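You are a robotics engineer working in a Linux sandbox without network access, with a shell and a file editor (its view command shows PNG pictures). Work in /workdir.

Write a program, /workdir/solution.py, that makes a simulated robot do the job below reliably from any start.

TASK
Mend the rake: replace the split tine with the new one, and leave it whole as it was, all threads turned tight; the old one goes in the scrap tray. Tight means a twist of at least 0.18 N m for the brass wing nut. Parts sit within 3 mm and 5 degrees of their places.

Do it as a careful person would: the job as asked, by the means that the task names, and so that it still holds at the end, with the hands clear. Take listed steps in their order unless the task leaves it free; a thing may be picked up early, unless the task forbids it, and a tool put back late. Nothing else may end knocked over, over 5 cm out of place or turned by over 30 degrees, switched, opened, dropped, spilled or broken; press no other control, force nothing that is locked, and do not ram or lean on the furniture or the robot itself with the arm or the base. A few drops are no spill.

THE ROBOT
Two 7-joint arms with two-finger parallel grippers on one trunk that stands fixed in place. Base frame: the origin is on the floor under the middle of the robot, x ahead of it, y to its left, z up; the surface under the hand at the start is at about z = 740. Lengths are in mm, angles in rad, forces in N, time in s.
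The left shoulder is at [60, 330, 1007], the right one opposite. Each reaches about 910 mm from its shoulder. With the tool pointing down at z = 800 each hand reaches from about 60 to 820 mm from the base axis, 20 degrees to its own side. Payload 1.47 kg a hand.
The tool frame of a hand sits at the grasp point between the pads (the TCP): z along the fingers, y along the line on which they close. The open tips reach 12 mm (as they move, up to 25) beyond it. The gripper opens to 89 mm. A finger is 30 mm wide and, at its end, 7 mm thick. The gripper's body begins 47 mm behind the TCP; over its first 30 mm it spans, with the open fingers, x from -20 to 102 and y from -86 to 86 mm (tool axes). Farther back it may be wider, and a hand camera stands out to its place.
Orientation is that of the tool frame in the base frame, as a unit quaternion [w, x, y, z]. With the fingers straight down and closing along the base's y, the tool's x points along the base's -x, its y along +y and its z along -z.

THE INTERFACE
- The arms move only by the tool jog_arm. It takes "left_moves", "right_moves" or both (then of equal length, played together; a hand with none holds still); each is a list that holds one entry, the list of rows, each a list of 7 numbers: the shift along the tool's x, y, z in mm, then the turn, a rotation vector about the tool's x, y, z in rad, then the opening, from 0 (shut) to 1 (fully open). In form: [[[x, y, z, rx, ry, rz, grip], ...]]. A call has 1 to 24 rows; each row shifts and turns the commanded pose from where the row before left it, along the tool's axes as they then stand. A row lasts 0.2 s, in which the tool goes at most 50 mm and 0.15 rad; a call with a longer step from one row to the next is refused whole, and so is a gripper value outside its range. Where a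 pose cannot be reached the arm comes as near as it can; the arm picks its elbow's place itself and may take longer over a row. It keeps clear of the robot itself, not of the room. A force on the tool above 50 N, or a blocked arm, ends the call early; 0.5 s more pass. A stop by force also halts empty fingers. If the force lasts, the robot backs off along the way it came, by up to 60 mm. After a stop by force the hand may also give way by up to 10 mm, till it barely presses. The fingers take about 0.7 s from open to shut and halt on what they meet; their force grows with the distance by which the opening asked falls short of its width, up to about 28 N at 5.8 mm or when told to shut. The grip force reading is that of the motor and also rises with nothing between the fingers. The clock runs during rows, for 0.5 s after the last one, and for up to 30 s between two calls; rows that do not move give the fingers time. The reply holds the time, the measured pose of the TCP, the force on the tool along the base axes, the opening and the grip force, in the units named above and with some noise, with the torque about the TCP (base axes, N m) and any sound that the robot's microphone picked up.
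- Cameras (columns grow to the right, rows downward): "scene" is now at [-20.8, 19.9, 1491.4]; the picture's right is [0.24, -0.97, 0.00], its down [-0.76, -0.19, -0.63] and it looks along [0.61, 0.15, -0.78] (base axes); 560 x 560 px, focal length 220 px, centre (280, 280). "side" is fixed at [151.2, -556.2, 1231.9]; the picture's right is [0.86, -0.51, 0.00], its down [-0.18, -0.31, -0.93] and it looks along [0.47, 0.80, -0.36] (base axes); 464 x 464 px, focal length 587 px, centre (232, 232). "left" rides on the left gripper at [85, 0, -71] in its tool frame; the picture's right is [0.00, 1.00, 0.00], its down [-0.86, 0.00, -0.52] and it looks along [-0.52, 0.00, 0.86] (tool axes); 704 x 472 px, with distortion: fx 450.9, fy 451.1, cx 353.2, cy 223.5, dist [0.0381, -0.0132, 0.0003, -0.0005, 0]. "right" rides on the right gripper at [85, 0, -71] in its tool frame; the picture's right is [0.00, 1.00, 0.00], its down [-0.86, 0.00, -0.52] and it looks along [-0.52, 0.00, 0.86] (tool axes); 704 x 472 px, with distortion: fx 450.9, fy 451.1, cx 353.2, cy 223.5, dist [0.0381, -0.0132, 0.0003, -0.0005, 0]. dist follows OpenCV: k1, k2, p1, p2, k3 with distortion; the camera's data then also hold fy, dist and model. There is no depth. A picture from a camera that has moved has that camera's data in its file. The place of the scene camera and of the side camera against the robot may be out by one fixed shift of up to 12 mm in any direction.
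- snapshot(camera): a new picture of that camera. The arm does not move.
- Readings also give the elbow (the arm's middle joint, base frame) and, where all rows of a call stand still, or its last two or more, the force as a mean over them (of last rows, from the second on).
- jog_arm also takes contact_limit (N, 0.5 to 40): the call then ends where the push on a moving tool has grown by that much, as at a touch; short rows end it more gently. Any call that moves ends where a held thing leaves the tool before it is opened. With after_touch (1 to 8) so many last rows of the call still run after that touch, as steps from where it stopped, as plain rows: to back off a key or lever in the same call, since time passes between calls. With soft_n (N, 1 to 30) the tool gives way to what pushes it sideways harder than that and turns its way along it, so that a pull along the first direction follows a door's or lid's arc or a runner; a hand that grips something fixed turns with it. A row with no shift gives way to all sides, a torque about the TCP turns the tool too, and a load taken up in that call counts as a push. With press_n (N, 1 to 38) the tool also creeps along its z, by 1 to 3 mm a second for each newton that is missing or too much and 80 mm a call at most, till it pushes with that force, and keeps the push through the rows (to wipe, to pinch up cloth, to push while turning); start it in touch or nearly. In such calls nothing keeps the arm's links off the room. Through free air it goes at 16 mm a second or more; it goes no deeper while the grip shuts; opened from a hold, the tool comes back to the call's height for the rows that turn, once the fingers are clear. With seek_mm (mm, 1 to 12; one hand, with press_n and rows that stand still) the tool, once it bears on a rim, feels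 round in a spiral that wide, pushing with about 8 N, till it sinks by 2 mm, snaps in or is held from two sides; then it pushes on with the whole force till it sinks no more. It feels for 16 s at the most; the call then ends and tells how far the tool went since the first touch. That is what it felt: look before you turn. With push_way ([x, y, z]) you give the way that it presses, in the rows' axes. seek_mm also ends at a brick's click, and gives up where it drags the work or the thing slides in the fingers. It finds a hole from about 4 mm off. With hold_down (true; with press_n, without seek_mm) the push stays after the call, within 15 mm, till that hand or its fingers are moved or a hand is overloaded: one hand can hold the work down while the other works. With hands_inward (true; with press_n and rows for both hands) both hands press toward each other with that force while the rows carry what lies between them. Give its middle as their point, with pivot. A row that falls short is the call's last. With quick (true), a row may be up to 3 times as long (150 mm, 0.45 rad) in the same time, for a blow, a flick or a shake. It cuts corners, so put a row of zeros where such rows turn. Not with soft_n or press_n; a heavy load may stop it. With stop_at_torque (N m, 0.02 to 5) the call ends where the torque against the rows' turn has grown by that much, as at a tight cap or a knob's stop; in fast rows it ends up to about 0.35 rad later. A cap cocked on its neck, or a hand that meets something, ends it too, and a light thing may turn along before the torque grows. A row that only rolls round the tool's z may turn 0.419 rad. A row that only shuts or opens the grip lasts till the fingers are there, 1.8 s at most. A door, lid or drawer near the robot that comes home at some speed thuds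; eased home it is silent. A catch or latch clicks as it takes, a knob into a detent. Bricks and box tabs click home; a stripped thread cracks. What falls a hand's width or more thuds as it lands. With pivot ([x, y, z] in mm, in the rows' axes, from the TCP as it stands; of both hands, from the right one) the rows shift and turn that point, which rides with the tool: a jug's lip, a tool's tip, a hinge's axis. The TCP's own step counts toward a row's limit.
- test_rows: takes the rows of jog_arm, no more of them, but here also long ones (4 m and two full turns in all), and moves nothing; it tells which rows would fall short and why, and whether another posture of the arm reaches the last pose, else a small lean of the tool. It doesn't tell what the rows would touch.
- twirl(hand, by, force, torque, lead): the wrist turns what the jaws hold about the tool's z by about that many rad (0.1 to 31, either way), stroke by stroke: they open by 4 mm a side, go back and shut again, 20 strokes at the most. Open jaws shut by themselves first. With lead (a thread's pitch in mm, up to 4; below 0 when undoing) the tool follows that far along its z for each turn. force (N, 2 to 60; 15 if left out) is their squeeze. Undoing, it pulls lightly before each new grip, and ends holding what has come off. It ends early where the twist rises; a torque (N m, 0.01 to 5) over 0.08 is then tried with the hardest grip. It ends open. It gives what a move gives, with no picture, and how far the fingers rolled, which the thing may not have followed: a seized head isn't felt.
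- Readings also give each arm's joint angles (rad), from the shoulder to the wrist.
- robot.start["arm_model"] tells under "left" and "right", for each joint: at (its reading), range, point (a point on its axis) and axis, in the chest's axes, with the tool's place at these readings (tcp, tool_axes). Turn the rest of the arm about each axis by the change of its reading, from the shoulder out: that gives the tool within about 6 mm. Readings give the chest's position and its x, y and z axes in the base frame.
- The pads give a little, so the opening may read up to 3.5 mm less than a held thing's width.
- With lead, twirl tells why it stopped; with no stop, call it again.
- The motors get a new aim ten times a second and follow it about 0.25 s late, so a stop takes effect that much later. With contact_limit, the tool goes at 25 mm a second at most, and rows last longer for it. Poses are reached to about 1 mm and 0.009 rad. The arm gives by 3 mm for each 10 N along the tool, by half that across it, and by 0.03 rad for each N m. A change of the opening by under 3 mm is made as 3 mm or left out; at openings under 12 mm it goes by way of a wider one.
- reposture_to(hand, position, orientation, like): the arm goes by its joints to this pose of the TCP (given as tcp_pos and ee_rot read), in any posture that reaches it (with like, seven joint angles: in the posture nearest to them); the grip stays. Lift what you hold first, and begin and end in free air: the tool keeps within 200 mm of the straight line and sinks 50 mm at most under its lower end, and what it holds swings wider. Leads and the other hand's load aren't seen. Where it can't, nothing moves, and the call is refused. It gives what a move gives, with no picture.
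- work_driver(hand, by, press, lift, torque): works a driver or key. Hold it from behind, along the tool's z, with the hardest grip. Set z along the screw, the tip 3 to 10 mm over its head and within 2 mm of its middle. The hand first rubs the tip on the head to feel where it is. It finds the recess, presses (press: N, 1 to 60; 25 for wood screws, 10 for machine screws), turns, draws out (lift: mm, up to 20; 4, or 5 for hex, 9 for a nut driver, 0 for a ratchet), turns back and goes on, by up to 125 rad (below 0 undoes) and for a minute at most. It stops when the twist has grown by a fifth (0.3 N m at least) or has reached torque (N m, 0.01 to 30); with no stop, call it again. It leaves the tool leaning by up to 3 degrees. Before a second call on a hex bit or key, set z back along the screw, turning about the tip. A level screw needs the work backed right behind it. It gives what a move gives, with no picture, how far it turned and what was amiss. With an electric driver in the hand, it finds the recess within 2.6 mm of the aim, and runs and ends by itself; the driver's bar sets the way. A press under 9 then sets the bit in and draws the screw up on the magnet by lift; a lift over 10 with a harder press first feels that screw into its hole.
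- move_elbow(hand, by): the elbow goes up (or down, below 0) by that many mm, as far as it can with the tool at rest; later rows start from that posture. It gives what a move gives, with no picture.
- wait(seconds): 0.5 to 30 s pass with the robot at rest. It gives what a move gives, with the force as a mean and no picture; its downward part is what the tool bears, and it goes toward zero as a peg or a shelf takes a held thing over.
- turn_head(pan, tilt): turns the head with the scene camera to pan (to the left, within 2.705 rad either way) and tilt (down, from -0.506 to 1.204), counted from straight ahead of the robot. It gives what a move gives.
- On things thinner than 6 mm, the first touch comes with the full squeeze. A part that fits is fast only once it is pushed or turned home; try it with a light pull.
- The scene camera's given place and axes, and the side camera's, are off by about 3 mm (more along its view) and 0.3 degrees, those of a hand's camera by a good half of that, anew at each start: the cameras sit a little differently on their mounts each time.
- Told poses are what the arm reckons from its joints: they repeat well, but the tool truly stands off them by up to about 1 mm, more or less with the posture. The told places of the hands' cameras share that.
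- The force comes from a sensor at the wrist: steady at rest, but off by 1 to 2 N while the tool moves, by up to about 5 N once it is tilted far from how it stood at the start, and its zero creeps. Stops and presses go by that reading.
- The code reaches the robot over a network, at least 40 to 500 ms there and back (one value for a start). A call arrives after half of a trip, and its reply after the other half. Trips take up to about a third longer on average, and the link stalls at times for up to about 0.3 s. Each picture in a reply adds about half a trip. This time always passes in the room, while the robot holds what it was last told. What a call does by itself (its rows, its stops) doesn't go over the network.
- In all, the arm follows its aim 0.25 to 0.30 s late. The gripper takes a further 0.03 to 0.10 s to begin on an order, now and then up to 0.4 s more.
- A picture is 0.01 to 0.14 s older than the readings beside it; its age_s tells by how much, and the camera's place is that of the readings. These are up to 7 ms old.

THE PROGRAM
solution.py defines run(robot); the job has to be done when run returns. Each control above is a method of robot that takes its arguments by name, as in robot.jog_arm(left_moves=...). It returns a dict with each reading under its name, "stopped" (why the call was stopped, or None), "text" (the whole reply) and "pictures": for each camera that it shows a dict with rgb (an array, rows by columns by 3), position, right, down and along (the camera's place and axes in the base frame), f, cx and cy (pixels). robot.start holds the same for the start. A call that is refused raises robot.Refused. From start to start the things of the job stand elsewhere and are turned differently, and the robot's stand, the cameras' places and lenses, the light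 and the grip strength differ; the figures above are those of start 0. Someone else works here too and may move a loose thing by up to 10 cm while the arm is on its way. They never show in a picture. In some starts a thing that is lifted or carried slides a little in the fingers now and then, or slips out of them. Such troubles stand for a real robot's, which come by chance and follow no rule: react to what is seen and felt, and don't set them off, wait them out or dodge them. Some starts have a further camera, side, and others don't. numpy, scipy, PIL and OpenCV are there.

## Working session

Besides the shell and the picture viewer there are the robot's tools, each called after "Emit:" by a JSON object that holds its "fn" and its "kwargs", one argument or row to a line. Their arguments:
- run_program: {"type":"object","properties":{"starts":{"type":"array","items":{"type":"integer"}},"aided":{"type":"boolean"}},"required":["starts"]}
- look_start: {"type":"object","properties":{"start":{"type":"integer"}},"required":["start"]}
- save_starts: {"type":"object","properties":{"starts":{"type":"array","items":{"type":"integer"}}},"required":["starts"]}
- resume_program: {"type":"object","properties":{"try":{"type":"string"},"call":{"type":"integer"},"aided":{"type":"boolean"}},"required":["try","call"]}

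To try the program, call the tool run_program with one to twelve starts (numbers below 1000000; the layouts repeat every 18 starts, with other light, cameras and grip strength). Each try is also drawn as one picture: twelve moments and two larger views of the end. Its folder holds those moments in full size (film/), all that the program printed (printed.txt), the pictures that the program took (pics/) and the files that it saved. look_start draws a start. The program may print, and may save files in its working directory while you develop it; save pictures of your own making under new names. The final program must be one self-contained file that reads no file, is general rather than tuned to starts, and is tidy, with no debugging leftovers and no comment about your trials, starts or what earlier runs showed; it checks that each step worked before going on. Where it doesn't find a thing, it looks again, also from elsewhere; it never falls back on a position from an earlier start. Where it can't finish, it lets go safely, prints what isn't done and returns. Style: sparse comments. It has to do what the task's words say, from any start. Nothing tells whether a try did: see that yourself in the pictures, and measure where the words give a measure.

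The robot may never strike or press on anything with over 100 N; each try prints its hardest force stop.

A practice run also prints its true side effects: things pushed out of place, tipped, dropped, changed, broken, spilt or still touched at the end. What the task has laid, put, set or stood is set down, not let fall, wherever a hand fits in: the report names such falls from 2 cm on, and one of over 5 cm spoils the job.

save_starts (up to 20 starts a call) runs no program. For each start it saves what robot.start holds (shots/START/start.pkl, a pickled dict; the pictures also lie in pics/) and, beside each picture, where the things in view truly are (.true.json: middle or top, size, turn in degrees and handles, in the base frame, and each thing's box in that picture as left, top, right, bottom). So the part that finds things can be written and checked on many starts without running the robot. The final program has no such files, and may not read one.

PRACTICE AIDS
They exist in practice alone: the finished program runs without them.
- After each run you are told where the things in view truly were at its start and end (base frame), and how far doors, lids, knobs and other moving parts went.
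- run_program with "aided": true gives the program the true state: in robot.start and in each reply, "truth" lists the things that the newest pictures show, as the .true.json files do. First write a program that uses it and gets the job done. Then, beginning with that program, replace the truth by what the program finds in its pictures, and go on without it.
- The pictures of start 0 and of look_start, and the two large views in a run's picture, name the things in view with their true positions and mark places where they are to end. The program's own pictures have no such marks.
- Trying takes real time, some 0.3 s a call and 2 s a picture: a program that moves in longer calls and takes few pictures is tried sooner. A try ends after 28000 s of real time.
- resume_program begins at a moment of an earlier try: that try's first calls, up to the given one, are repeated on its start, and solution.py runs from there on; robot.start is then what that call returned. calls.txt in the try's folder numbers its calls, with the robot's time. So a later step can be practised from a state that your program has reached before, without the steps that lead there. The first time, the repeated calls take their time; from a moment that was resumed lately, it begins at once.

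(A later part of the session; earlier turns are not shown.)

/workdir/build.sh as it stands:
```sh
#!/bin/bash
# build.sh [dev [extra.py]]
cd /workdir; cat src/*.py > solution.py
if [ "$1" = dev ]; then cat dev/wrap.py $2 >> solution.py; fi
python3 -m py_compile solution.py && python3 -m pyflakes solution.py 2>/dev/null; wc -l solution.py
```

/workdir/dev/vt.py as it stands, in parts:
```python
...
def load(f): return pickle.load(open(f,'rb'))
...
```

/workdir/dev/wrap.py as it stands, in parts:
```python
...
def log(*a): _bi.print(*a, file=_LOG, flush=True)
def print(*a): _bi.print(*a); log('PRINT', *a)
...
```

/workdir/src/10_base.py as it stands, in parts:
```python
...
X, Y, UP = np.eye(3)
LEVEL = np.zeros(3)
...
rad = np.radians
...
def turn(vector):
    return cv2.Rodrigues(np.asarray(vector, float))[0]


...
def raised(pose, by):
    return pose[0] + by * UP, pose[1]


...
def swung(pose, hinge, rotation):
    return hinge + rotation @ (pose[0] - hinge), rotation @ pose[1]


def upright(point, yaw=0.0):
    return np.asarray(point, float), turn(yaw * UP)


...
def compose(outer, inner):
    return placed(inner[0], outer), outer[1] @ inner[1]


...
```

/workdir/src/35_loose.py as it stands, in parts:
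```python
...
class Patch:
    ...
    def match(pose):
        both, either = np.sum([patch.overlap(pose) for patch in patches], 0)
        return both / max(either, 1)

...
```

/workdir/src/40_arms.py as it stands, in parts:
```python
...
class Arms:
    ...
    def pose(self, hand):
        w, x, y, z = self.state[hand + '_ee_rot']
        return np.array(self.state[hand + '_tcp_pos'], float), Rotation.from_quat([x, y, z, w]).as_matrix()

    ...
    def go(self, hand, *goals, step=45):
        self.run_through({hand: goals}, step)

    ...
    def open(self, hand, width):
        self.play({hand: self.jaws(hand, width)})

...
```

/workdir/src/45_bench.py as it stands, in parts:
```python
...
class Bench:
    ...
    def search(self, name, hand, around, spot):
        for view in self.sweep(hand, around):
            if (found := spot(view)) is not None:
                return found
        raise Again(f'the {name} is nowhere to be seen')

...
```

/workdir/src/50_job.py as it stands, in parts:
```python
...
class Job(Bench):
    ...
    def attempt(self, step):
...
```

```bash
cd /workdir; grep -v "see_\|fit_sil\|snap " runs/029_start504/log.txt | grep -v "T keeper\|T split\|triang" | cut -c1-170 | sed -n 8,100p 
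```

```text
290 _main.lift_off.weigh t=383.6 l p=[569.3, 192.0, 906.5] y=88.1 l=[ 0.2 -0. ] F=[0.0, -0.2, 0.1] T=0.01 w=45.6 j=[0.1, 0.3, -0.1]
291 grip._gripped.try_grip t=385.0 l p=[569.4, 192.0, 906.5] y=88.1 l=[ 0.2 -0. ] F=[0.2, -0.3, 0.2] T=0.0 w=16.8 j=[0.1, 0.3, -0.1]
292 lift_off.rise.go t=386.4 l p=[569.5, 191.8, 909.6] y=88.1 l=[ 0.2 -0. ] F=[0.8, -0.8, -2.2] T=-0.02 w=16.8 j=[0.1, 0.3, -0.1]
293 _main.lift_off.weigh t=387.7 l p=[569.5, 191.8, 909.6] y=88.1 l=[ 0.2 -0. ] F=[0.8, -0.7, -2.2] T=-0.02 w=16.8 j=[0.1, 0.3, -0.1]
294 _main.lift_off.feel t=388.9 l p=[569.4, 192.6, 906.5] y=88.1 l=[ 0.2 -0. ] F=[-0.2, 1.0, -0.9] T=-0.01 w=16.8 j=[0.1, 0.3, -0.1]
295 _main.lift_off.open t=389.9 l p=[569.9, 191.9, 907.1] y=88.1 l=[ 0.2 -0. ] F=[0.2, -0.2, 0.0] T=-0.01 w=45.6 j=[0.1, 0.3, -0.1]
296 _main.free_nut.stroke t=395.5 l p=[569.5, 192.0, 906.6] y=90.2 l=[-0.2 -0.1] F=[0.4, -0.1, 0.4] T=-0.03 w=16.8 j=[0.0, 0.3, -0.1]
297 _main.free_nut.stroke t=401.4 l p=[569.7, 191.7, 906.2] y=90.6 l=[ 0. -0.] F=[-0.4, 0.3, 0.5] T=-0.03 w=16.8 j=[0.0, 0.3, -0.1]
298 free_nut.undo.stroke t=404.2 l p=[569.7, 192.1, 906.7] y=270.6 l=[-0.1  0.1] F=[-0.1, 0.2, 0.6] T=0.03 w=16.8 j=[0.3, 0.3, 0.0]
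299 free_nut.undo.stroke t=410.1 l p=[569.5, 192.2, 907.4] y=270.6 l=[-0.1 -0.1] F=[0.1, 0.2, 0.3] T=-0.01 w=16.8 j=[0.3, 0.2, 0.0]
300 free_nut.undo.stroke t=416.1 l p=[569.8, 192.6, 907.9] y=270.2 l=[-0.2 -0. ] F=[0.1, 0.0, 0.4] T=-0.01 w=16.8 j=[0.3, 0.2, 0.0]
301 _main.free_nut.open t=417.3 l p=[569.8, 192.6, 907.9] y=270.2 l=[-0.2 -0. ] F=[0.3, -0.1, 0.4] T=-0.01 w=45.6 j=[0.3, 0.2, 0.0]
302 _main.lift_off.weigh t=418.5 l p=[569.8, 192.7, 907.8] y=270.2 l=[-0.2 -0. ] F=[0.3, -0.1, 0.3] T=-0.01 w=45.6 j=[0.3, 0.2, 0.0]
303 grip._gripped.try_grip t=419.9 l p=[569.8, 192.7, 907.8] y=270.2 l=[-0.2 -0. ] F=[0.2, -0.1, 0.3] T=-0.01 w=16.8 j=[0.3, 0.2, 0.0]
304 lift_off.rise.go t=421.4 l p=[569.6, 191.8, 911.7] y=270.2 l=[-0.1 -0.1] F=[0.2, 0.0, -0.1] T=-0.01 w=16.8 j=[0.3, 0.2, 0.0]
305 _main.lift_off.weigh t=422.6 l p=[569.5, 191.9, 911.6] y=270.2 l=[-0.2 -0. ] F=[0.2, -0.1, 0.0] T=-0.01 w=16.8 j=[0.3, 0.2, 0.0]
306 lift_off.rise.go t=424.3 l p=[569.6, 191.7, 919.9] y=270.2 l=[-0.2 -0. ] F=[0.2, -0.1, 0.1] T=0.0 w=16.8 j=[0.3, 0.2, 0.0]
307 _main.lift_off.weigh t=425.5 l p=[569.5, 191.7, 919.7] y=270.2 l=[-0.2 -0. ] F=[0.1, 0.0, 0.0] T=0.0 w=16.8 j=[0.3, 0.2, 0.0]
308 _main.set_down.travel t=428.9 l p=[469.6, 207.7, 806.6] y=210.1 l=[ 0.4 -0.2] F=[0.4, -0.2, 0.1] T=-0.01 w=16.8 j=[0.3, 0.1, -0.0]
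309 _main.set_down.go t=430.2 l p=[470.6, 207.1, 787.4] y=210.1 l=[-0.3  0.2] F=[0.0, 0.2, -0.1] T=-0.01 w=16.8 j=[0.3, 0.2, -0.0]
310 _main.set_down.feel t=432.5 l p=[471.4, 207.0, 769.5] y=210.1 l=[-0.2 -0.3] F=[-1.0, 1.6, 1.4] T=0.16 w=16.8 j=[0.3, 0.2, -0.0]
    >> stopped in row 9 (left hand): the force on the tool changed by as much as was asked; the commanded pose now lies on the row's line, as far along as the tool got
311 _main.set_down.open t=433.8 l p=[471.4, 207.1, 769.7] y=210.0 l=[-0.2 -0.3] F=[0.2, -0.2, 0.2] T=-0.01 w=45.6 j=[0.3, 0.2, -0.0]
312 set_down.rise.go t=435.4 l p=[471.1, 206.8, 809.5] y=210.0 l=[-0.3 -0.2] F=[0.2, -0.1, 0.3] T=-0.01 w=45.6 j=[0.3, 0.1, -0.0]
313 _main.travel t=440.1 l p=[425.3, 207.0, 810.2] y=269.7 l=[  0. -35.] F=[1.3, 0.1, 0.9] T=-0.01 w=0.0 j=[-1.1, -0.4, -0.5]
314 _main.go t=442.1 l p=[425.7, 207.0, 768.4] y=269.7 l=[ -0.1 -35.1] F=[1.2, -0.3, 0.7] T=0.03 w=0.0 j=[-1.5, -0.6, -0.4]
315 _main.feel t=445.9 l p=[484.6, 206.9, 767.4] y=270.3 l=[  0.3 -35. ] F=[1.2, -0.3, 0.5] T=0.02 w=0.0 j=[-1.8, -0.6, -0.5]
316 _main.go t=447.4 l p=[456.7, 206.9, 810.1] y=270.2 l=[  0.1 -34.6] F=[1.2, -0.2, 0.4] T=0.0 w=0.0 j=[-1.4, -0.4, -0.5]
STEP screw_nuts after call 316 t 447.4 studs {left: [569.72 192.1  886.  ], right: [571.75 -32.   886.  ]} err {left: [-0.33  1.38 -2.87], right: [ 0.08  2.35 -0.62]}
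317 travel.travel.go t=449.2 r p=[571.9, -29.7, 991.5] y=90.4 l=[-0.2  0.1] F=[0.1, -0.8, 0.5] T=0.0 w=45.6 j=[1.0, 0.5, 0.3]
318 travel.travel.swing t=451.8 r p=[379.9, -340.2, 1016.1] y=90.1 l=[ 0.  -0.2] F=[-0.3, -0.2, 0.4] T=0.0 w=45.6 j=[-0.5, -0.6, 0.2]
319 look_down.travel.travel t=453.5 l p=[456.6, 206.6, 810.2] y=270.2 l=[  0.1 -34.6] F=[1.3, -0.3, 0.3] T=0.02 w=46.0 j=[-1.4, -0.4, -0.5]
319 look_down.travel.travel t=453.5 r p=[380.0, -340.0, 1015.9] y=90.1 l=[-0.1  0.2] F=[0.0, 0.0, 0.4] T=0.01 w=45.6 j=[-0.5, -0.6, 0.2]
320 look_down.travel.go t=455.9 l p=[455.9, 207.3, 991.3] y=270.1 l=[  0.1 -34.8] F=[1.2, -0.2, 0.4] T=0.01 w=46.0 j=[0.2, -0.6, -0.3]
321 look_down.travel.swing t=457.8 l p=[570.0, 166.7, 990.7] y=270.3 l=[-0.1 -0.1] F=[-0.4, 0.3, 0.2] T=0.0 w=46.0 j=[0.4, 0.2, 0.0]
322 check_nuts.look_down.travel t=459.6 l p=[570.1, 167.8, 936.2] y=270.9 l=[0.1 0.1] F=[0.3, 0.0, 0.2] T=0.0 w=46.0 j=[0.4, 0.2, 0.0]
324 look_down.travel.go t=462.1 l p=[569.8, 167.6, 991.2] y=270.9 l=[0.1 0.1] F=[0.3, -0.3, 0.3] T=0.0 w=88.8 j=[0.4, 0.2, 0.0]
325 look_down.travel.swing t=463.9 l p=[419.6, 330.4, 991.2] y=270.6 l=[-0.2  0.1] F=[0.1, 0.1, 0.6] T=-0.01 w=88.8 j=[-0.5, -0.4, 0.2]
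326 sweep.look_down.travel t=465.6 l p=[419.6, 330.1, 980.3] y=270.5 l=[0.1 0.1] F=[0.3, -0.1, 0.2] T=0.0 w=88.8 j=[-0.5, -0.4, 0.2]
       T brass wing nut [511.0, 209.0, 750.0] -111.0 0 [740.0, 761.0]
328 examine.look_down.travel t=470.1 l p=[478.7, 195.0, 979.1] y=90.4 l=[ 0.  -0.3] F=[0.2, -0.1, 0.1] T=-0.01 w=88.8 j=[0.2, -0.1, 0.0]
       T brass wing nut [511.0, 209.0, 750.0] -111.0 0 [740.0, 761.0]
330 examine.look_down.travel t=473.9 l p=[479.9, 224.9, 980.3] y=270.6 l=[ 0.2 -0.1] F=[0.3, -0.1, 0.2] T=-0.01 w=88.8 j=[0.0, -0.1, 0.0]
       T brass wing nut [511.0, 209.0, 750.0] -111.0 0 [740.0, 761.0]
       locate -> <[512.5 210.4 740. ] z=[0.0, 0.0, 1.0] x=[-0.382, -0.924, 0.0]>
332 pick_up.send_hand.travel t=476.2 r p=[379.8, -340.1, 1015.9] y=89.6 l=[-0.  -0.2] F=[0.0, -0.2, 0.7] T=0.0 w=45.6 j=[-0.5, -0.6, 0.2]
333 pick_up.send_hand.travel t=480.6 l p=[460.2, 203.5, 822.7] y=187.6 l=[  5.3 -39.5] F=[1.5, -0.3, 0.8] T=0.04 w=45.6 j=[-1.2, -0.6, -0.5]
334 bring_back.pick_up.go t=481.9 l p=[487.0, 206.2, 791.7] y=187.6 l=[  5.2 -39.5] F=[1.4, -0.5, 0.6] T=0.07 w=45.6 j=[-1.5, -0.7, -0.4]
335 bring_back.pick_up.feel t=484.3 l p=[505.9, 210.0, 769.1] y=187.6 l=[  5.3 -39.5] F=[1.5, -0.4, 0.6] T=0.06 w=45.6 j=[-1.7, -0.8, -0.4]
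336 pick_up._gripped.try_grip t=485.7 l p=[505.8, 209.6, 769.4] y=187.4 l=[  5.3 -40. ] F=[1.7, -0.8, 1.3] T=0.07 w=15.6 j=[-1.7, -0.8, -0.4]
337 bring_back.pick_up.go t=487.7 l p=[486.1, 207.7, 790.9] y=187.4 l=[  5.1 -39.4] F=[1.2, -0.5, 0.4] T=0.05 w=15.6 j=[-1.5, -0.7, -0.4]
338 bring_back.pick_up.go t=489.8 l p=[461.1, 204.1, 924.0] y=187.4 l=[  5.2 -39.9] F=[1.6, -0.4, 0.4] T=0.05 w=15.6 j=[-0.3, -0.5, -0.4]
       pick_up -> (left, <[-13.88   0.12  26.78] z=[0.647, -0.001, -0.762] x=[-0.38, 0.867, -0.324]>)
339 put_down.set_down.travel t=494.6 l p=[419.0, 300.8, 809.0] y=90.5 l=[-40.2  -0.3] F=[0.6, 0.2, 0.6] T=-0.06 w=15.6 j=[1.4, -0.6, 0.1]
340 put_down.set_down.go t=495.9 l p=[421.1, 302.2, 789.3] y=90.5 l=[-39.8  -0.2] F=[0.6, -0.1, 0.7] T=-0.06 w=15.6 j=[1.5, -0.6, 0.1]
341 put_down.set_down.feel t=498.3 l p=[420.1, 301.6, 769.2] y=90.5 l=[-39.8  -0.2] F=[0.7, -0.1, 1.3] T=-0.05 w=15.6 j=[1.6, -0.7, 0.1]
    >> stopped in row 9 (left hand): the force on the tool changed by as much as was asked; the commanded pose now lies on the row's line, as far along as the tool got
342 put_down.set_down.open t=499.4 l p=[420.0, 301.6, 769.2] y=90.6 l=[-40.   -0.2] F=[0.6, 0.2, 1.0] T=-0.06 w=28.1 j=[1.6, -0.7, 0.1]
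343 set_down.rise.go t=501.0 l p=[419.5, 301.9, 809.1] y=90.6 l=[-40.2  -0.4] F=[0.8, -0.2, 0.9] T=-0.08 w=28.1 j=[1.4, -0.6, 0.1]
344 look_down.travel.go t=503.2 l p=[419.1, 301.5, 990.7] y=90.7 l=[-40.1  -0.7] F=[0.7, 0.0, 0.8] T=-0.08 w=88.4 j=[0.9, -0.7, 0.1]
345 look_down.travel.swing t=507.4 l p=[419.6, 330.5, 990.7] y=270.6 l=[-0.2 -0. ] F=[0.3, -0.3, 0.4] T=-0.02 w=88.4 j=[-0.5, -0.4, 0.2]
346 sweep.look_down.travel t=509.1 l p=[419.8, 329.9, 980.3] y=270.6 l=[-0.2 -0. ] F=[0.4, -0.3, 0.3] T=-0.01 w=88.4 j=[-0.5, -0.4, 0.2]
       T brass wing nut [420.0, 296.0, 750.0] 110.0 0 [740.0, 761.0]
348 examine.look_down.travel t=513.2 l p=[419.8, 282.2, 979.7] y=90.3 l=[ 0.1 -0.1] F=[0.4, -0.2, 0.2] T=-0.01 w=88.4 j=[0.1, -0.4, 0.0]
       T brass wing nut [420.0, 296.0, 750.0] 110.0 0 [740.0, 761.0]
350 examine.look_down.travel t=517.0 l p=[420.4, 311.4, 980.3] y=270.2 l=[0.1 0.1] F=[0.4, -0.2, 0.2] T=0.0 w=88.4 j=[-0.5, -0.4, 0.2]
       T brass wing nut [420.0, 296.0, 750.0] 110.0 0 [740.0, 761.0]
       locate -> <[420.83 296.81 740.  ] z=[0.0, 0.0, 1.0] x=[0.369, -0.93, 0.0]>
352 seat_nut.fetch_nut.travel t=520.6 l p=[430.5, 273.8, 806.3] y=292.0 l=[0.1 0.2] F=[0.3, -0.1, 0.1] T=0.0 w=34.0 j=[-0.6, -0.0, 0.0]
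354 fetch_nut.reach_for.go t=522.1 l p=[420.7, 297.6, 792.2] y=290.0 l=[ 0.2 -0.3] F=[0.3, -0.2, 0.4] T=0.0 w=34.0 j=[-0.6, -0.0, 0.0]
355 fetch_nut.reach_for.feel t=524.1 l p=[420.7, 296.6, 766.6] y=290.0 l=[-0.4  0.2] F=[0.3, -0.2, 0.3] T=0.0 w=34.0 j=[-0.6, 0.1, -0.1]
356 grip._gripped.try_grip t=525.6 l p=[420.7, 296.6, 766.8] y=290.0 l=[-0.4  0.2] F=[0.5, -0.2, 0.5] T=0.0 w=16.8 j=[-0.6, 0.1, -0.1]
       fetch_nut -> <[ 0.62 -0.09 26.8 ] z=[-0.006, -0.005, -1.0] x=[-1.0, 0.001, 0.006]>
357 screw_nuts.seat_nut.travel t=529.0 l p=[569.3, 166.0, 922.5] y=270.2 l=[ 0.  -0.2] F=[0.6, -0.3, -0.2] T=0.0 w=16.8 j=[-0.4, 0.3, -0.3]
       fit_held -> (<[ 0.2   0.38 27.09] z=[0.019, -0.005, -1.0] x=[-1.0, 0.001, -0.019]>, 0.869)
359 screw_nuts.seat_nut.go t=531.1 l p=[569.4, 192.6, 917.3] y=270.6 l=[-0.5 -0.2] F=[0.3, -0.3, 0.3] T=0.0 w=16.8 j=[-0.4, 0.3, -0.3]
360 screw_nuts.seat_nut.feel t=533.3 l p=[569.5, 192.0, 907.0] y=270.6 l=[-0.5  0.3] F=[0.5, -0.2, 0.5] T=0.0 w=16.8 j=[-0.4, 0.3, -0.3]
    >> stopped in row 8 (left hand): the force on the tool changed by as much as was asked; the commanded pose now lies on the row's line, as far along as the tool got
       sink_nut -> True
361 screw_nuts.seat_nut.open t=534.6 l p=[569.5, 192.0, 907.0] y=270.6 l=[-0.5  0.3] F=[0.2, -0.1, 0.2] T=0.0 w=45.6 j=[-0.4, 0.3, -0.3]
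362 seat_nut.rise.go t=536.2 l p=[569.2, 192.5, 935.0] y=270.6 l=[-0.5  0.3] F=[0.3, -0.1, 0.2] T=0.0 w=45.6 j=[-0.4, 0.3, -0.2]
363 sight_nuts.travel.swing t=538.2 r p=[571.5, -31.6, 990.6] y=90.4 l=[ 0.  -0.2] F=[0.2, -0.3, -0.3] T=0.0 w=45.6 j=[0.5, 0.4, 0.0]
364 measure_nuts.sight_nuts.travel t=541.9 l p=[569.7, 191.0, 936.1] y=90.6 l=[ 0.2 -0.3] F=[0.3, -0.1, 0.1] T=-0.01 w=45.6 j=[-0.8, 0.6, -0.6]
364 measure_nuts.sight_nuts.travel t=541.9 r p=[571.6, -32.5, 936.5] y=90.9 l=[-0.1  0.1] F=[0.0, -0.1, -0.2] T=0.0 w=45.6 j=[0.5, 0.4, 0.0]
367 measure_nuts.sight_nuts.travel t=546.0 l p=[569.6, 192.9, 935.6] y=270.3 l=[-0.1  0.1] F=[0.2, 0.0, 0.5] T=0.0 w=45.6 j=[-0.4, 0.3, -0.2]
367 measure_nuts.sight_nuts.travel t=546.0 r p=[571.6, -32.3, 936.2] y=270.1 l=[-0.   0.2] F=[0.2, -0.2, 0.4] T=0.0 w=45.6 j=[0.2, 0.5, -0.2]
370 screw_nuts.straddle_nuts.travel t=547.8 l p=[569.5, 193.0, 932.5] y=270.3 l=[-0.1  0.1] F=[0.3, -0.1, 0.4] T=0.0 w=45.6 j=[-0.4, 0.3, -0.2]
370 screw_nuts.straddle_nuts.travel t=547.8 r p=[570.7, -32.2, 931.3] y=268.1 l=[ 0. -0.] F=[-0.1, 0.0, 0.1] T=-0.01 w=45.6 j=[0.2, 0.5, -0.2]
371 _main.screw_nuts.straddle_nuts t=549.4 l p=[569.6, 192.4, 907.8] y=269.8 l=[-0.2  0. ] F=[0.3, -0.2, 0.2] T=0.0 w=45.6 j=[-0.4, 0.3, -0.3]
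371 _main.screw_nuts.straddle_nuts t=549.4 r p=[570.4, -32.4, 907.0] y=268.1 l=[ 0. -0.] F=[0.2, -0.2, 0.4] T=-0.01 w=45.6 j=[0.2, 0.5, -0.2]
372 _main.screw_nuts.stroke t=552.6 l p=[570.0, 192.1, 907.2] y=90.2 l=[ 0.1 -0.1] F=[0.2, -0.1, 0.4] T=-0.02 w=16.8 j=[-0.8, 0.7, -0.7]
372 _main.screw_nuts.stroke t=552.6 r p=[570.3, -31.9, 906.7] y=90.2 l=[ 0.  -0.2] F=[0.1, 0.7, 0.0] T=-0.03 w=16.8 j=[0.6, 0.5, 0.0]
373 _main.screw_nuts.stroke t=558.6 l p=[570.4, 192.6, 906.9] y=89.8 l=[-0.1 -0.1] F=[-0.1, -0.3, 0.2] T=-0.04 w=16.8 j=[-0.8, 0.7, -0.7]
```

```bash
cd /workdir && cat > /tmp/x5.py <<'E'
_TILT = []
_take = Job.take_keeper
def _tilted(job, hand, middle, yaw):
    grasp = _take(job, hand, middle, yaw)
    if _TILT and middle[2] < 800:
        a, arms = rad(_TILT.pop()), job.arms; here = arms.pose(hand); log('INJECT tilt', np.degrees(a))
        there = compose(here, swung(upright(LEVEL), 19 * UP, turn(-a * Y)))
        arms.go(hand, *[compose(here, swung(upright(LEVEL), 19 * UP, turn(-a * k * Y))) for k in (.25, .5, .75, 1)], step=3)
        arms.go(hand, raised(there, 65), raised(here, 65), step=15)
    return grasp
Job.take_keeper = _tilted
def _main(job):
    for s in (job.find_rake, job.calibrate, job.find_tray, job.find_spare, job.choose_spots, job.remove_nuts): job.attempt(s)
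    for a in (5, 9, 13, 18):
        job.attempt(job.remove_keeper); _TILT[:] = [a]; job.attempt(job.refit_keeper); job.doubtful.discard('keeper')
E
./build.sh dev /tmp/x5.py
```

```text
1937 solution.py
```

Emit:
{"fn": "run_program", "kwargs": {
  "starts": [440,441,445,448],
  "aided": true
}}

```text
start 440: the program ran to its end; ended at 392 s after 224 calls; force stops 0; side effects: rake keeper is still touched; picture: runs/030_start440/film.png
truly, at the start (base frame, mm): tine middle [620.0, 64.0, 812.0], turned -90.0 degrees; tine middle [620.0, 36.0, 812.0], turned -90.0 degrees; tine middle [620.0, 8.0, 812.0], turned -90.0 degrees; tine middle [620.0, -20.0, 812.0], turned -90.0 degrees; tine middle [620.0, -270.0, 798.0], turned -90.0 degrees; tine middle [620.0, -76.0, 812.0], turned -90.0 degrees; tine middle [620.0, -104.0, 812.0], turned -90.0 degrees; keeper strip middle [620.0, -20.0, 868.0], turned -90.0 degrees; brass wing nut middle [620.0, 92.0, 884.0], turned -90.0 degrees; brass wing nut middle [620.0, -132.0, 884.0], turned -90.0 degrees; split tine middle [620.0, -48.0, 812.0], turned -90.0 degrees; rake scrap top [502.0, 273.0, 744.0], turned -60.0 degrees; scrap tray middle [502.0, 273.0, 752.0], turned -60.0 degrees; olive rake middle [734.0, -20.0, 853.0], turned -90.0 degrees
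truly, at the end (base frame, mm): tine middle [620.0, 64.0, 812.0], turned -90.0 degrees; tine middle [620.0, 36.0, 812.0], turned -90.0 degrees; tine middle [620.0, 8.0, 812.0], turned -90.0 degrees; tine middle [621.0, -20.0, 812.0], turned -90.0 degrees; tine middle [620.0, -270.0, 798.0], turned -90.0 degrees; tine middle [621.0, -76.0, 812.0], turned -90.0 degrees; tine middle [621.0, -104.0, 812.0], turned -90.0 degrees; keeper strip middle [596.0, -17.0, 899.0], turned -90.0 degrees; brass wing nut middle [401.0, 194.0, 750.0], turned 69.0 degrees; brass wing nut middle [471.0, -235.0, 750.0], turned 88.0 degrees; split tine middle [621.0, -48.0, 812.0], turned -90.0 degrees; rake scrap top [502.0, 273.0, 744.0], turned -60.0 degrees; olive rake middle [735.0, -20.0, 853.0], turned -90.0 degrees; scrap tray middle [502.0, 273.0, 752.0], turned -60.0 degrees
solution.py:317: RuntimeWarning: invalid value encountered in arccos
  pieces.append(ring(3.8, -thickness, back - np.arccos(skew), back + np.arccos(skew), 8) + hole)
d(views[other(hand)], lambda eye: keeper_outline(eye, 50), tool,
                     ~~~~~~~~^^^^^^^^^^^^^^^^^^^^^^^^^^^^^^^^^^^^^^^^^^^^^^^^^^^^^^^^^^^^^^^
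                              compose(gripped, upright(LEVEL, PI)), rad(np.arange(-15, 16, 3)), 8, pads)
                              ^^^^^^^^^^^^^^^^^^^^^^^^^^^^^^^^^^^^^^^^^^^^^^^^^^^^^^^^^^^^^^^^^^^^^^^^^^
  File "solution.py", line 1899, in _wrapped
    r = f(*a, **k); log('      ', name, '->', _fmt(r)); return r
  File "solution.py", line 372, in fit_held
    shift = slide_to_edges(view, model(guess), reach, tool[1][:, 2]) @ tool[1]
            ~~~~~~~~~~~~~~^^^^^^^^^^^^^^^^^^^^^^^^^^^^^^^^^^^^^^^^^^
  File "solution.py", line 236, in slide_to_edges
    span = int(reach * view.focal[0] / norm(middle - view.eye)) + 1
           ~~~^^^^^^^^^^^^^^^^^^^^^^^^^^^^^^^^^^^^^^^^^^^^^^^^^
ValueError: cannot convert float NaN to integer

time 391.8 calls 224

start 441: the program ran to its end; ended at 600 s after 328 calls; force stops 0; side effects: rake keeper is still touched; picture: runs/030_start441/film.png
truly, at the start (base frame, mm): tine middle [570.0, 64.0, 812.0], turned -90.0 degrees; tine middle [570.0, 36.0, 812.0], turned -90.0 degrees; tine middle [570.0, 8.0, 812.0], turned -90.0 degrees; tine middle [570.0, -20.0, 812.0], turned -90.0 degrees; tine middle [570.0, -270.0, 798.0], turned -90.0 degrees; tine middle [570.0, -76.0, 812.0], turned -90.0 degrees; tine middle [570.0, -104.0, 812.0], turned -90.0 degrees; keeper strip middle [570.0, -20.0, 868.0], turned -90.0 degrees; brass wing nut middle [570.0, 92.0, 884.0], turned -90.0 degrees; brass wing nut middle [570.0, -132.0, 884.0], turned -90.0 degrees; split tine middle [570.0, -48.0, 812.0], turned -90.0 degrees; rake scrap top [560.0, 291.0, 744.0], turned -60.0 degrees; olive rake middle [684.0, -20.0, 853.0], turned -90.0 degrees
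truly, at the end (base frame, mm): tine middle [571.0, 63.0, 812.0], turned -90.0 degrees; tine middle [571.0, 35.0, 812.0], turned -90.0 degrees; tine middle [571.0, 7.0, 812.0], turned -90.0 degrees; tine middle [570.0, -21.0, 812.0], turned -90.0 degrees; tine middle [570.0, -270.0, 798.0], turned -90.0 degrees; tine middle [570.0, -77.0, 812.0], turned -90.0 degrees; tine middle [570.0, -105.0, 812.0], turned -90.0 degrees; keeper strip middle [545.0, -18.0, 900.0], turned -90.0 degrees; brass wing nut middle [421.0, 195.0, 750.0], turned 69.0 degrees; brass wing nut middle [420.0, -234.0, 750.0], turned 89.0 degrees; split tine middle [570.0, -49.0, 812.0], turned -90.0 degrees; rake scrap top [560.0, 291.0, 744.0], turned -60.0 degrees; olive rake middle [684.0, -21.0, 853.0], turned -90.0 degrees; scrap tray middle [560.0, 291.0, 752.0], turned -60.0 degrees; leaflet middle [952.0, 269.0, 873.0], turned -83.0 degrees
Setback: a part slipped out of the right hand.
Setback: a part slipped out of the right hand.
Setback: a part slipped out of the right hand.
Setback: a part slipped out of the right hand.
solution.py:317: RuntimeWarning: invalid value encountered in arccos
  pieces.append(ring(3.8, -thickness, back - np.arccos(skew), back + np.arccos(skew), 8) + hole)
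d(views[other(hand)], lambda eye: keeper_outline(eye, 50), tool,
                     ~~~~~~~~^^^^^^^^^^^^^^^^^^^^^^^^^^^^^^^^^^^^^^^^^^^^^^^^^^^^^^^^^^^^^^^
                              compose(gripped, upright(LEVEL, PI)), rad(np.arange(-15, 16, 3)), 8, pads)
                              ^^^^^^^^^^^^^^^^^^^^^^^^^^^^^^^^^^^^^^^^^^^^^^^^^^^^^^^^^^^^^^^^^^^^^^^^^^
  File "solution.py", line 1899, in _wrapped
    r = f(*a, **k); log('      ', name, '->', _fmt(r)); return r
  File "solution.py", line 372, in fit_held
    shift = slide_to_edges(view, model(guess), reach, tool[1][:, 2]) @ tool[1]
            ~~~~~~~~~~~~~~^^^^^^^^^^^^^^^^^^^^^^^^^^^^^^^^^^^^^^^^^^
  File "solution.py", line 236, in slide_to_edges
    span = int(reach * view.focal[0] / norm(middle - view.eye)) + 1
           ~~~^^^^^^^^^^^^^^^^^^^^^^^^^^^^^^^^^^^^^^^^^^^^^^^^^
ValueError: cannot convert float NaN to integer

time 600.1 calls 328

start 445: the program ran to its end; ended at 335 s after 188 calls; force stops 0; side effects: rake keeper is still touched; picture: runs/030_start445/film.png
truly, at the start (base frame, mm): tine middle [620.0, 64.0, 812.0], turned -90.0 degrees; tine middle [620.0, 36.0, 812.0], turned -90.0 degrees; tine middle [620.0, 8.0, 812.0], turned -90.0 degrees; tine middle [620.0, -20.0, 812.0], turned -90.0 degrees; tine middle [620.0, -270.0, 798.0], turned -90.0 degrees; tine middle [620.0, -76.0, 812.0], turned -90.0 degrees; tine middle [620.0, -104.0, 812.0], turned -90.0 degrees; keeper strip middle [620.0, -20.0, 868.0], turned -90.0 degrees; brass wing nut middle [620.0, 92.0, 884.0], turned -90.0 degrees; brass wing nut middle [620.0, -132.0, 884.0], turned -90.0 degrees; split tine middle [620.0, -48.0, 812.0], turned -90.0 degrees; rake scrap top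 [605.0, 299.0, 744.0], turned -70.0 degrees; scrap tray middle [605.0, 299.0, 752.0], turned -70.0 degrees; olive rake middle [734.0, -20.0, 853.0], turned -90.0 degrees
truly, at the end (base frame, mm): tine middle [621.0, 63.0, 812.0], turned -90.0 degrees; tine middle [621.0, 35.0, 812.0], turned -90.0 degrees; tine middle [621.0, 7.0, 812.0], turned -90.0 degrees; tine middle [621.0, -21.0, 812.0], turned -90.0 degrees; tine middle [620.0, -270.0, 798.0], turned -90.0 degrees; tine middle [620.0, -77.0, 812.0], turned -90.0 degrees; tine middle [620.0, -105.0, 812.0], turned -91.0 degrees; keeper strip middle [595.0, -18.0, 899.0], turned -90.0 degrees; brass wing nut middle [471.0, 194.0, 750.0], turned 69.0 degrees; brass wing nut middle [470.0, -234.0, 750.0], turned 90.0 degrees; split tine middle [621.0, -49.0, 812.0], turned -90.0 degrees; rake scrap top [605.0, 299.0, 744.0], turned -70.0 degrees; olive rake middle [734.0, -21.0, 853.0], turned -90.0 degrees; scrap tray middle [605.0, 299.0, 752.0], turned -70.0 degrees; leaflet middle [1006.0, 166.0, 873.0], turned -91.0 degrees
solution.py:317: RuntimeWarning: invalid value encountered in arccos
  pieces.append(ring(3.8, -thickness, back - np.arccos(skew), back + np.arccos(skew), 8) + hole)
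d(views[other(hand)], lambda eye: keeper_outline(eye, 50), tool,
                     ~~~~~~~~^^^^^^^^^^^^^^^^^^^^^^^^^^^^^^^^^^^^^^^^^^^^^^^^^^^^^^^^^^^^^^^
                              compose(gripped, upright(LEVEL, PI)), rad(np.arange(-15, 16, 3)), 8, pads)
                              ^^^^^^^^^^^^^^^^^^^^^^^^^^^^^^^^^^^^^^^^^^^^^^^^^^^^^^^^^^^^^^^^^^^^^^^^^^
  File "solution.py", line 1899, in _wrapped
    r = f(*a, **k); log('      ', name, '->', _fmt(r)); return r
  File "solution.py", line 372, in fit_held
    shift = slide_to_edges(view, model(guess), reach, tool[1][:, 2]) @ tool[1]
            ~~~~~~~~~~~~~~^^^^^^^^^^^^^^^^^^^^^^^^^^^^^^^^^^^^^^^^^^
  File "solution.py", line 236, in slide_to_edges
    span = int(reach * view.focal[0] / norm(middle - view.eye)) + 1
           ~~~^^^^^^^^^^^^^^^^^^^^^^^^^^^^^^^^^^^^^^^^^^^^^^^^^
ValueError: cannot convert float NaN to integer

time 334.5 calls 188

start 448: the program ran to its end; ended at 227 s after 101 calls; force stops 0; side effects: rake keeper is still touched; picture: runs/030_start448/film.png
truly, at the start (base frame, mm): tine middle [670.0, 114.0, 812.0], turned -90.0 degrees; tine middle [670.0, 86.0, 812.0], turned -90.0 degrees; tine middle [670.0, 58.0, 812.0], turned -90.0 degrees; tine middle [670.0, 30.0, 812.0], turned -90.0 degrees; tine middle [670.0, -220.0, 798.0], turned -90.0 degrees; tine middle [670.0, -26.0, 812.0], turned -90.0 degrees; tine middle [670.0, -54.0, 812.0], turned -90.0 degrees; keeper strip middle [670.0, 30.0, 868.0], turned -90.0 degrees; brass wing nut middle [670.0, 142.0, 884.0], turned -90.0 degrees; brass wing nut middle [670.0, -82.0, 884.0], turned -90.0 degrees; split tine middle [670.0, 2.0, 812.0], turned -90.0 degrees; rake scrap top [597.0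, 318.0, 744.0], turned -117.0 degrees
truly, at the end (base frame, mm): tine middle [670.0, 114.0, 812.0], turned -90.0 degrees; tine middle [670.0, 86.0, 812.0], turned -90.0 degrees; tine middle [670.0, 58.0, 812.0], turned -90.0 degrees; tine middle [670.0, 30.0, 812.0], turned -90.0 degrees; tine middle [670.0, -220.0, 798.0], turned -90.0 degrees; tine middle [670.0, -26.0, 812.0], turned -90.0 degrees; tine middle [670.0, -54.0, 812.0], turned -90.0 degrees; keeper strip middle [646.0, 26.0, 899.0], turned -89.0 degrees; brass wing nut middle [460.0, 244.0, 750.0], turned 69.0 degrees; brass wing nut middle [520.0, -184.0, 750.0], turned 89.0 degrees; split tine middle [670.0, 2.0, 812.0], turned -90.0 degrees; rake scrap top [597.0, 318.0, 744.0], turned -117.0 degrees; olive rake middle [784.0, 31.0, 853.0], turned -90.0 degrees; scrap tray middle [597.0, 318.0, 752.0], turned -117.0 degrees; leaflet middle [1048.0, 224.0, 873.0], turned -86.0 degrees
solution.py:317: RuntimeWarning: invalid value encountered in arccos
  pieces.append(ring(3.8, -thickness, back - np.arccos(skew), back + np.arccos(skew), 8) + hole)
d(views[other(hand)], lambda eye: keeper_outline(eye, 50), tool,
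                     ~~~~~~~~^^^^^^^^^^^^^^^^^^^^^^^^^^^^^^^^^^^^^^^^^^^^^^^^^^^^^^^^^^^^^^^
                              compose(gripped, upright(LEVEL, PI)), rad(np.arange(-15, 16, 3)), 8, pads)
                              ^^^^^^^^^^^^^^^^^^^^^^^^^^^^^^^^^^^^^^^^^^^^^^^^^^^^^^^^^^^^^^^^^^^^^^^^^^
  File "solution.py", line 1899, in _wrapped
    r = f(*a, **k); log('      ', name, '->', _fmt(r)); return r
  File "solution.py", line 372, in fit_held
    shift = slide_to_edges(view, model(guess), reach, tool[1][:, 2]) @ tool[1]
            ~~~~~~~~~~~~~~^^^^^^^^^^^^^^^^^^^^^^^^^^^^^^^^^^^^^^^^^^
  File "solution.py", line 236, in slide_to_edges
    span = int(reach * view.focal[0] / norm(middle - view.eye)) + 1
           ~~~^^^^^^^^^^^^^^^^^^^^^^^^^^^^^^^^^^^^^^^^^^^^^^^^^
ValueError: cannot convert float NaN to integer

time 226.0 calls 101
```

```bash
cd /workdir; cat > /tmp/k4.py <<'E'
import sys,glob,re,pickle
for r in sorted(glob.glob(sys.argv[1])):
    print('==',r)
    for l in open(r+'/log.txt'):
        if 'INJECT' in l or 'PRINT' in l or 'keeper_seated ->' in l: print('  ',l.strip()[:150])
        m=re.match(r'(\d+) snap left .*align_keeper',l)
        if m:
            d=pickle.load(open(glob.glob(f'{r}/{int(m[1]):03d}_*.pkl')[0],'rb')); print('     true',[(t['tilt'],t['foot_top_z']) for t in d['rep'].get('truth',[]) if 'keeper' in t['name']],end=' ')
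        if 'fit_held' in l: print(l.strip()[-7:-1],end=' ')
        if 'held_keeper' in l: print(re.search(r'z=\[([^,]*)',l)[1])
        if re.search(r'align_keeper\.(go|travel)|lower_keeper',l):
            F=eval(re.search(r'F=(\[.*?\])',l)[1]); T=float(re.search(r'T=(\S+)',l)[1])
            if max(map(abs,F))>2.5 or abs(T)>.2 or 'lower' in l: print('       ',l.strip()[:140])
E
python3 /tmp/k4.py 'runs/030_*'
```

```text
== runs/030_start440
   INJECT tilt 5.0
     true [(2, [892.0, 914.0])]  0.914  0.612 -0.045
     true [(0, [892.0, 906.0])]  0.946  0.702 -0.046
     true [(1, [891.0, 907.0])]  0.987  0.777 -0.042
     true [(0, [892.0, 905.0])]  0.910  0.738 -0.043
        108 refit_keeper.lower_keeper.feel t=221.5 r p=[620.7, -76.6, 887.4] y=90.3 l=[2.2 0.1] F=[-0.3, -0.5, 0.6] T=-0.01 w=22.0 j=[0.4, 0.6, 0.0]
   keeper_seated -> True
   INJECT tilt 9.0
     true [(6, [878.0, 917.0])]  0.925  0.642 -0.115
     true [(0, [892.0, 905.0])]  0.957  0.575 -0.114
     true [(0, [892.0, 905.0])]  0.936  0.604 -0.116
        148 refit_keeper.lower_keeper.feel t=280.2 r p=[621.0, -77.4, 887.3] y=89.8 l=[6.4 0.4] F=[-0.7, 0.0, 0.5] T=-0.01 w=22.0 j=[0.3, 0.5, 0.1]
   keeper_seated -> True
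   INJECT tilt 13.0
     true [(10, [869.0, 924.0])]  0.861  0.653 -0.173
     true [(0, [893.0, 906.0])]  0.828  0.694 -0.172
     true [(1, [892.0, 906.0])]  0.859  0.714 -0.167
        188 refit_keeper.lower_keeper.feel t=339.3 r p=[621.0, -78.3, 886.8] y=90.0 l=[10.2 -0. ] F=[-0.6, 0.3, 0.1] T=-0.01 w=22.0 j=[0.2, 0.5, 0.1
   keeper_seated -> True
   INJECT tilt 18.0
     true [(14, [856.0, 927.0])]  0.950  0.643 -0.227
     true [(0, [892.0, 905.0])] Traceback (most recent call last):
  File "/tmp/k4.py", line 10, in <module>
    if 'held_keeper' in l: print(re.search(r'z=\[([^,]*)',l)[1])
                                 ~~~~~~~~~~~~~~~~~~~~~~~~~~~^^^
TypeError: 'NoneType' object is not subscriptable
```

```bash
cd /workdir && sed -i "s/if 'held_keeper' in l:/if 'held_keeper ->' in l:/" /tmp/k4.py; python3 /tmp/k4.py 'runs/030_start44[158]' | cut -c1-150; grep -A30 INJECT runs/030_start448/log.txt | cut -c1-200
```

```text
== runs/030_start441
   INJECT tilt 5.0
   PRINT Setback: a part slipped out of the right hand.
   keeper_seated -> False
     true [(1, [896.0, 911.0])]  0.785  0.708 -0.007
     true [(1, [892.0, 907.0])]  0.795  0.774 -0.005
     true [(1, [892.0, 907.0])]  0.769  0.679 -0.004
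        130 refit_keeper.lower_keeper.feel t=262.8 r p=[570.8, -76.0, 888.4] y=90.2 l=[0.3 0.2] F=[-0.1, 0.2, 0.4] T=0.01 w=21.8 j=[0.6, 0.4, 0.1]
   keeper_seated -> True
   INJECT tilt 9.0
   PRINT Setback: a part slipped out of the right hand.
   keeper_seated -> False
   PRINT Setback: a part slipped out of the right hand.
   keeper_seated -> False
   PRINT Setback: a part slipped out of the right hand.
   keeper_seated -> False
     true [(180, [898.0, 911.0])]  0.849  0.679 -0.009
     true [(179, [892.0, 907.0])]  0.833  0.689 -0.008
        292 refit_keeper.lower_keeper.feel t=548.6 r p=[570.3, -76.1, 888.3] y=89.6 l=[0.7 0.1] F=[0.2, -0.1, 0.7] T=0.0 w=21.8 j=[0.6, 0.4, 0.1]
   keeper_seated -> True
   INJECT tilt 13.0
     true [(170, [869.0, 924.0])]  0.871  0.724 -0.175
     true [(180, [893.0, 906.0])] , tool it_hel == runs/030_start445
   INJECT tilt 5.0
     true [(2, [893.0, 913.0])]  0.935  0.811 -0.04
     true [(0, [892.0, 905.0])]  0.796  0.755 -0.04
     true [(0, [893.0, 906.0])]  0.795  0.708 -0.038
        105 refit_keeper.lower_keeper.feel t=220.4 r p=[619.9, -77.0, 887.3] y=89.8 l=[ 2.3 -0.2] F=[-0.6, -0.4, 0.9] T=0.01 w=22.0 j=[0.4, 0.5, 0.0
   keeper_seated -> True
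   INJECT tilt 9.0
     true [(6, [879.0, 918.0])]  0.871  0.774 -0.111
     true [(0, [893.0, 906.0])]  0.849  0.623 -0.107
     true [(0, [891.0, 904.0])]  0.949  0.755 -0.109
     true [(0, [892.0, 905.0])]  1.000  0.774 -0.107
     true [(0, [893.0, 906.0])]  0.821  0.698 -0.108
        152 refit_keeper.lower_keeper.feel t=284.3 r p=[620.7, -77.9, 886.8] y=90.0 l=[ 6.2 -0.1] F=[0.0, 0.1, 0.5] T=0.0 w=22.0 j=[0.3, 0.5, 0.1]
   keeper_seated -> True
   INJECT tilt 13.0
     true [(10, [869.0, 924.0])]  0.832  0.724 -0.177
     true [(0, [892.0, 905.0])] , tool it_hel == runs/030_start448
   INJECT tilt 5.0
     true [(16, [847.0, 930.0])]  0.871  0.765 -0.284
     true [(0, [893.0, 905.0])] , tool it_hel 
INJECT tilt 5.0
91 refit_keeper._tilted.go t=209.1 l p=[506.2, 86.7, 767.9] y=270.1 l=[-4.5 -0.1] F=[0.2, -0.1, 3.4] T=-0.02 w=22.0 j=[0.4, 0.4, 0.1]
92 refit_keeper._tilted.go t=211.6 l p=[504.7, 85.9, 829.9] y=269.7 l=[-0.2 -0.3] F=[-0.1, 0.1, -0.4] T=0.01 w=22.0 j=[0.5, 0.3, -0.0]
93 refit_keeper.align_keeper.travel t=214.7 l p=[645.1, 85.0, 924.7] y=270.1 l=[-0.3  0.2] F=[0.0, 0.2, -0.1] T=0.02 w=22.0 j=[0.4, 0.6, 0.0]
94 align_keeper.travel.go t=217.1 r p=[519.3, -184.8, 991.1] y=270.2 l=[-0.1  0.1] F=[-0.3, -0.2, 0.2] T=0.01 w=88.7 j=[0.2, 0.0, -0.0]
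95 align_keeper.travel.swing t=221.6 r p=[670.5, -81.5, 990.3] y=90.0 l=[-0.1  0.2] F=[0.0, 0.0, -0.1] T=0.01 w=88.7 j=[0.4, 0.7, 0.0]
96 refit_keeper.align_keeper.travel t=223.3 l p=[645.2, 85.0, 924.7] y=270.0 l=[-0.3  0.2] F=[0.1, 0.1, 0.0] T=0.0 w=22.0 j=[0.4, 0.6, 0.0]
96 refit_keeper.align_keeper.travel t=223.3 r p=[670.0, -82.3, 950.9] y=90.1 l=[-0.1 -0.4] F=[-0.2, 0.0, 0.0] T=0.01 w=88.7 j=[0.4, 0.7, 0.0]
97 snap left _main.refit_keeper.align_keeper
98 snap right _main.refit_keeper.align_keeper
       see_stud -> [669.26 141.99 886.  ]
       see_stud -> [670.72 -81.61 886.  ]
       fit_held -> (<[-54.29  -0.44  30.66] z=[-0.286, -0.001, -0.958] x=[-0.958, -0.005, 0.286]>, 0.871)
       fit_held -> (<[-56.28  -0.38  30.1 ] z=[-0.278, -0.0, -0.961] x=[0.961, 0.001, -0.278]>, 0.765)
       held_keeper -> (<[-56.07  -0.38  30.83] z=[-0.284, -0.0, -0.959] x=[0.959, 0.001, -0.284]>, [644.   -76.97 862.97])
99 refit_keeper.align_keeper.go t=226.0 l p=[645.9, 87.2, 918.3] y=270.8 l=[-16.3  -0.1] F=[0.2, -0.1, -0.4] T=-0.01 w=22.0 j=[0.2, 0.5, 0.3]
100 snap left _main.refit_keeper.align_keeper
101 snap right _main.refit_keeper.align_keeper
Traceback (most recent call last):
  File "solution.py", line 1918, in run
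    try: _main(job)
         ~~~~~^^^^^
  File "solution.py", line 1937, in _main
    job.attempt(job.remove_keeper); _TILT[:] = [a]; job.attempt(job.refit_keeper); job.doubtful.discard('keeper')
                                                    ~~~~~~~~~~~^^^^^^^^^^^^^^^^^^
  File "solution.py", line 1914, in _attempt_logged
    return _attempt(job, step)
  File "solution.py", line 1808, in attempt
    step()
    ~~~~^^
  File "solution.py", line 1610, in refit_keeper
```

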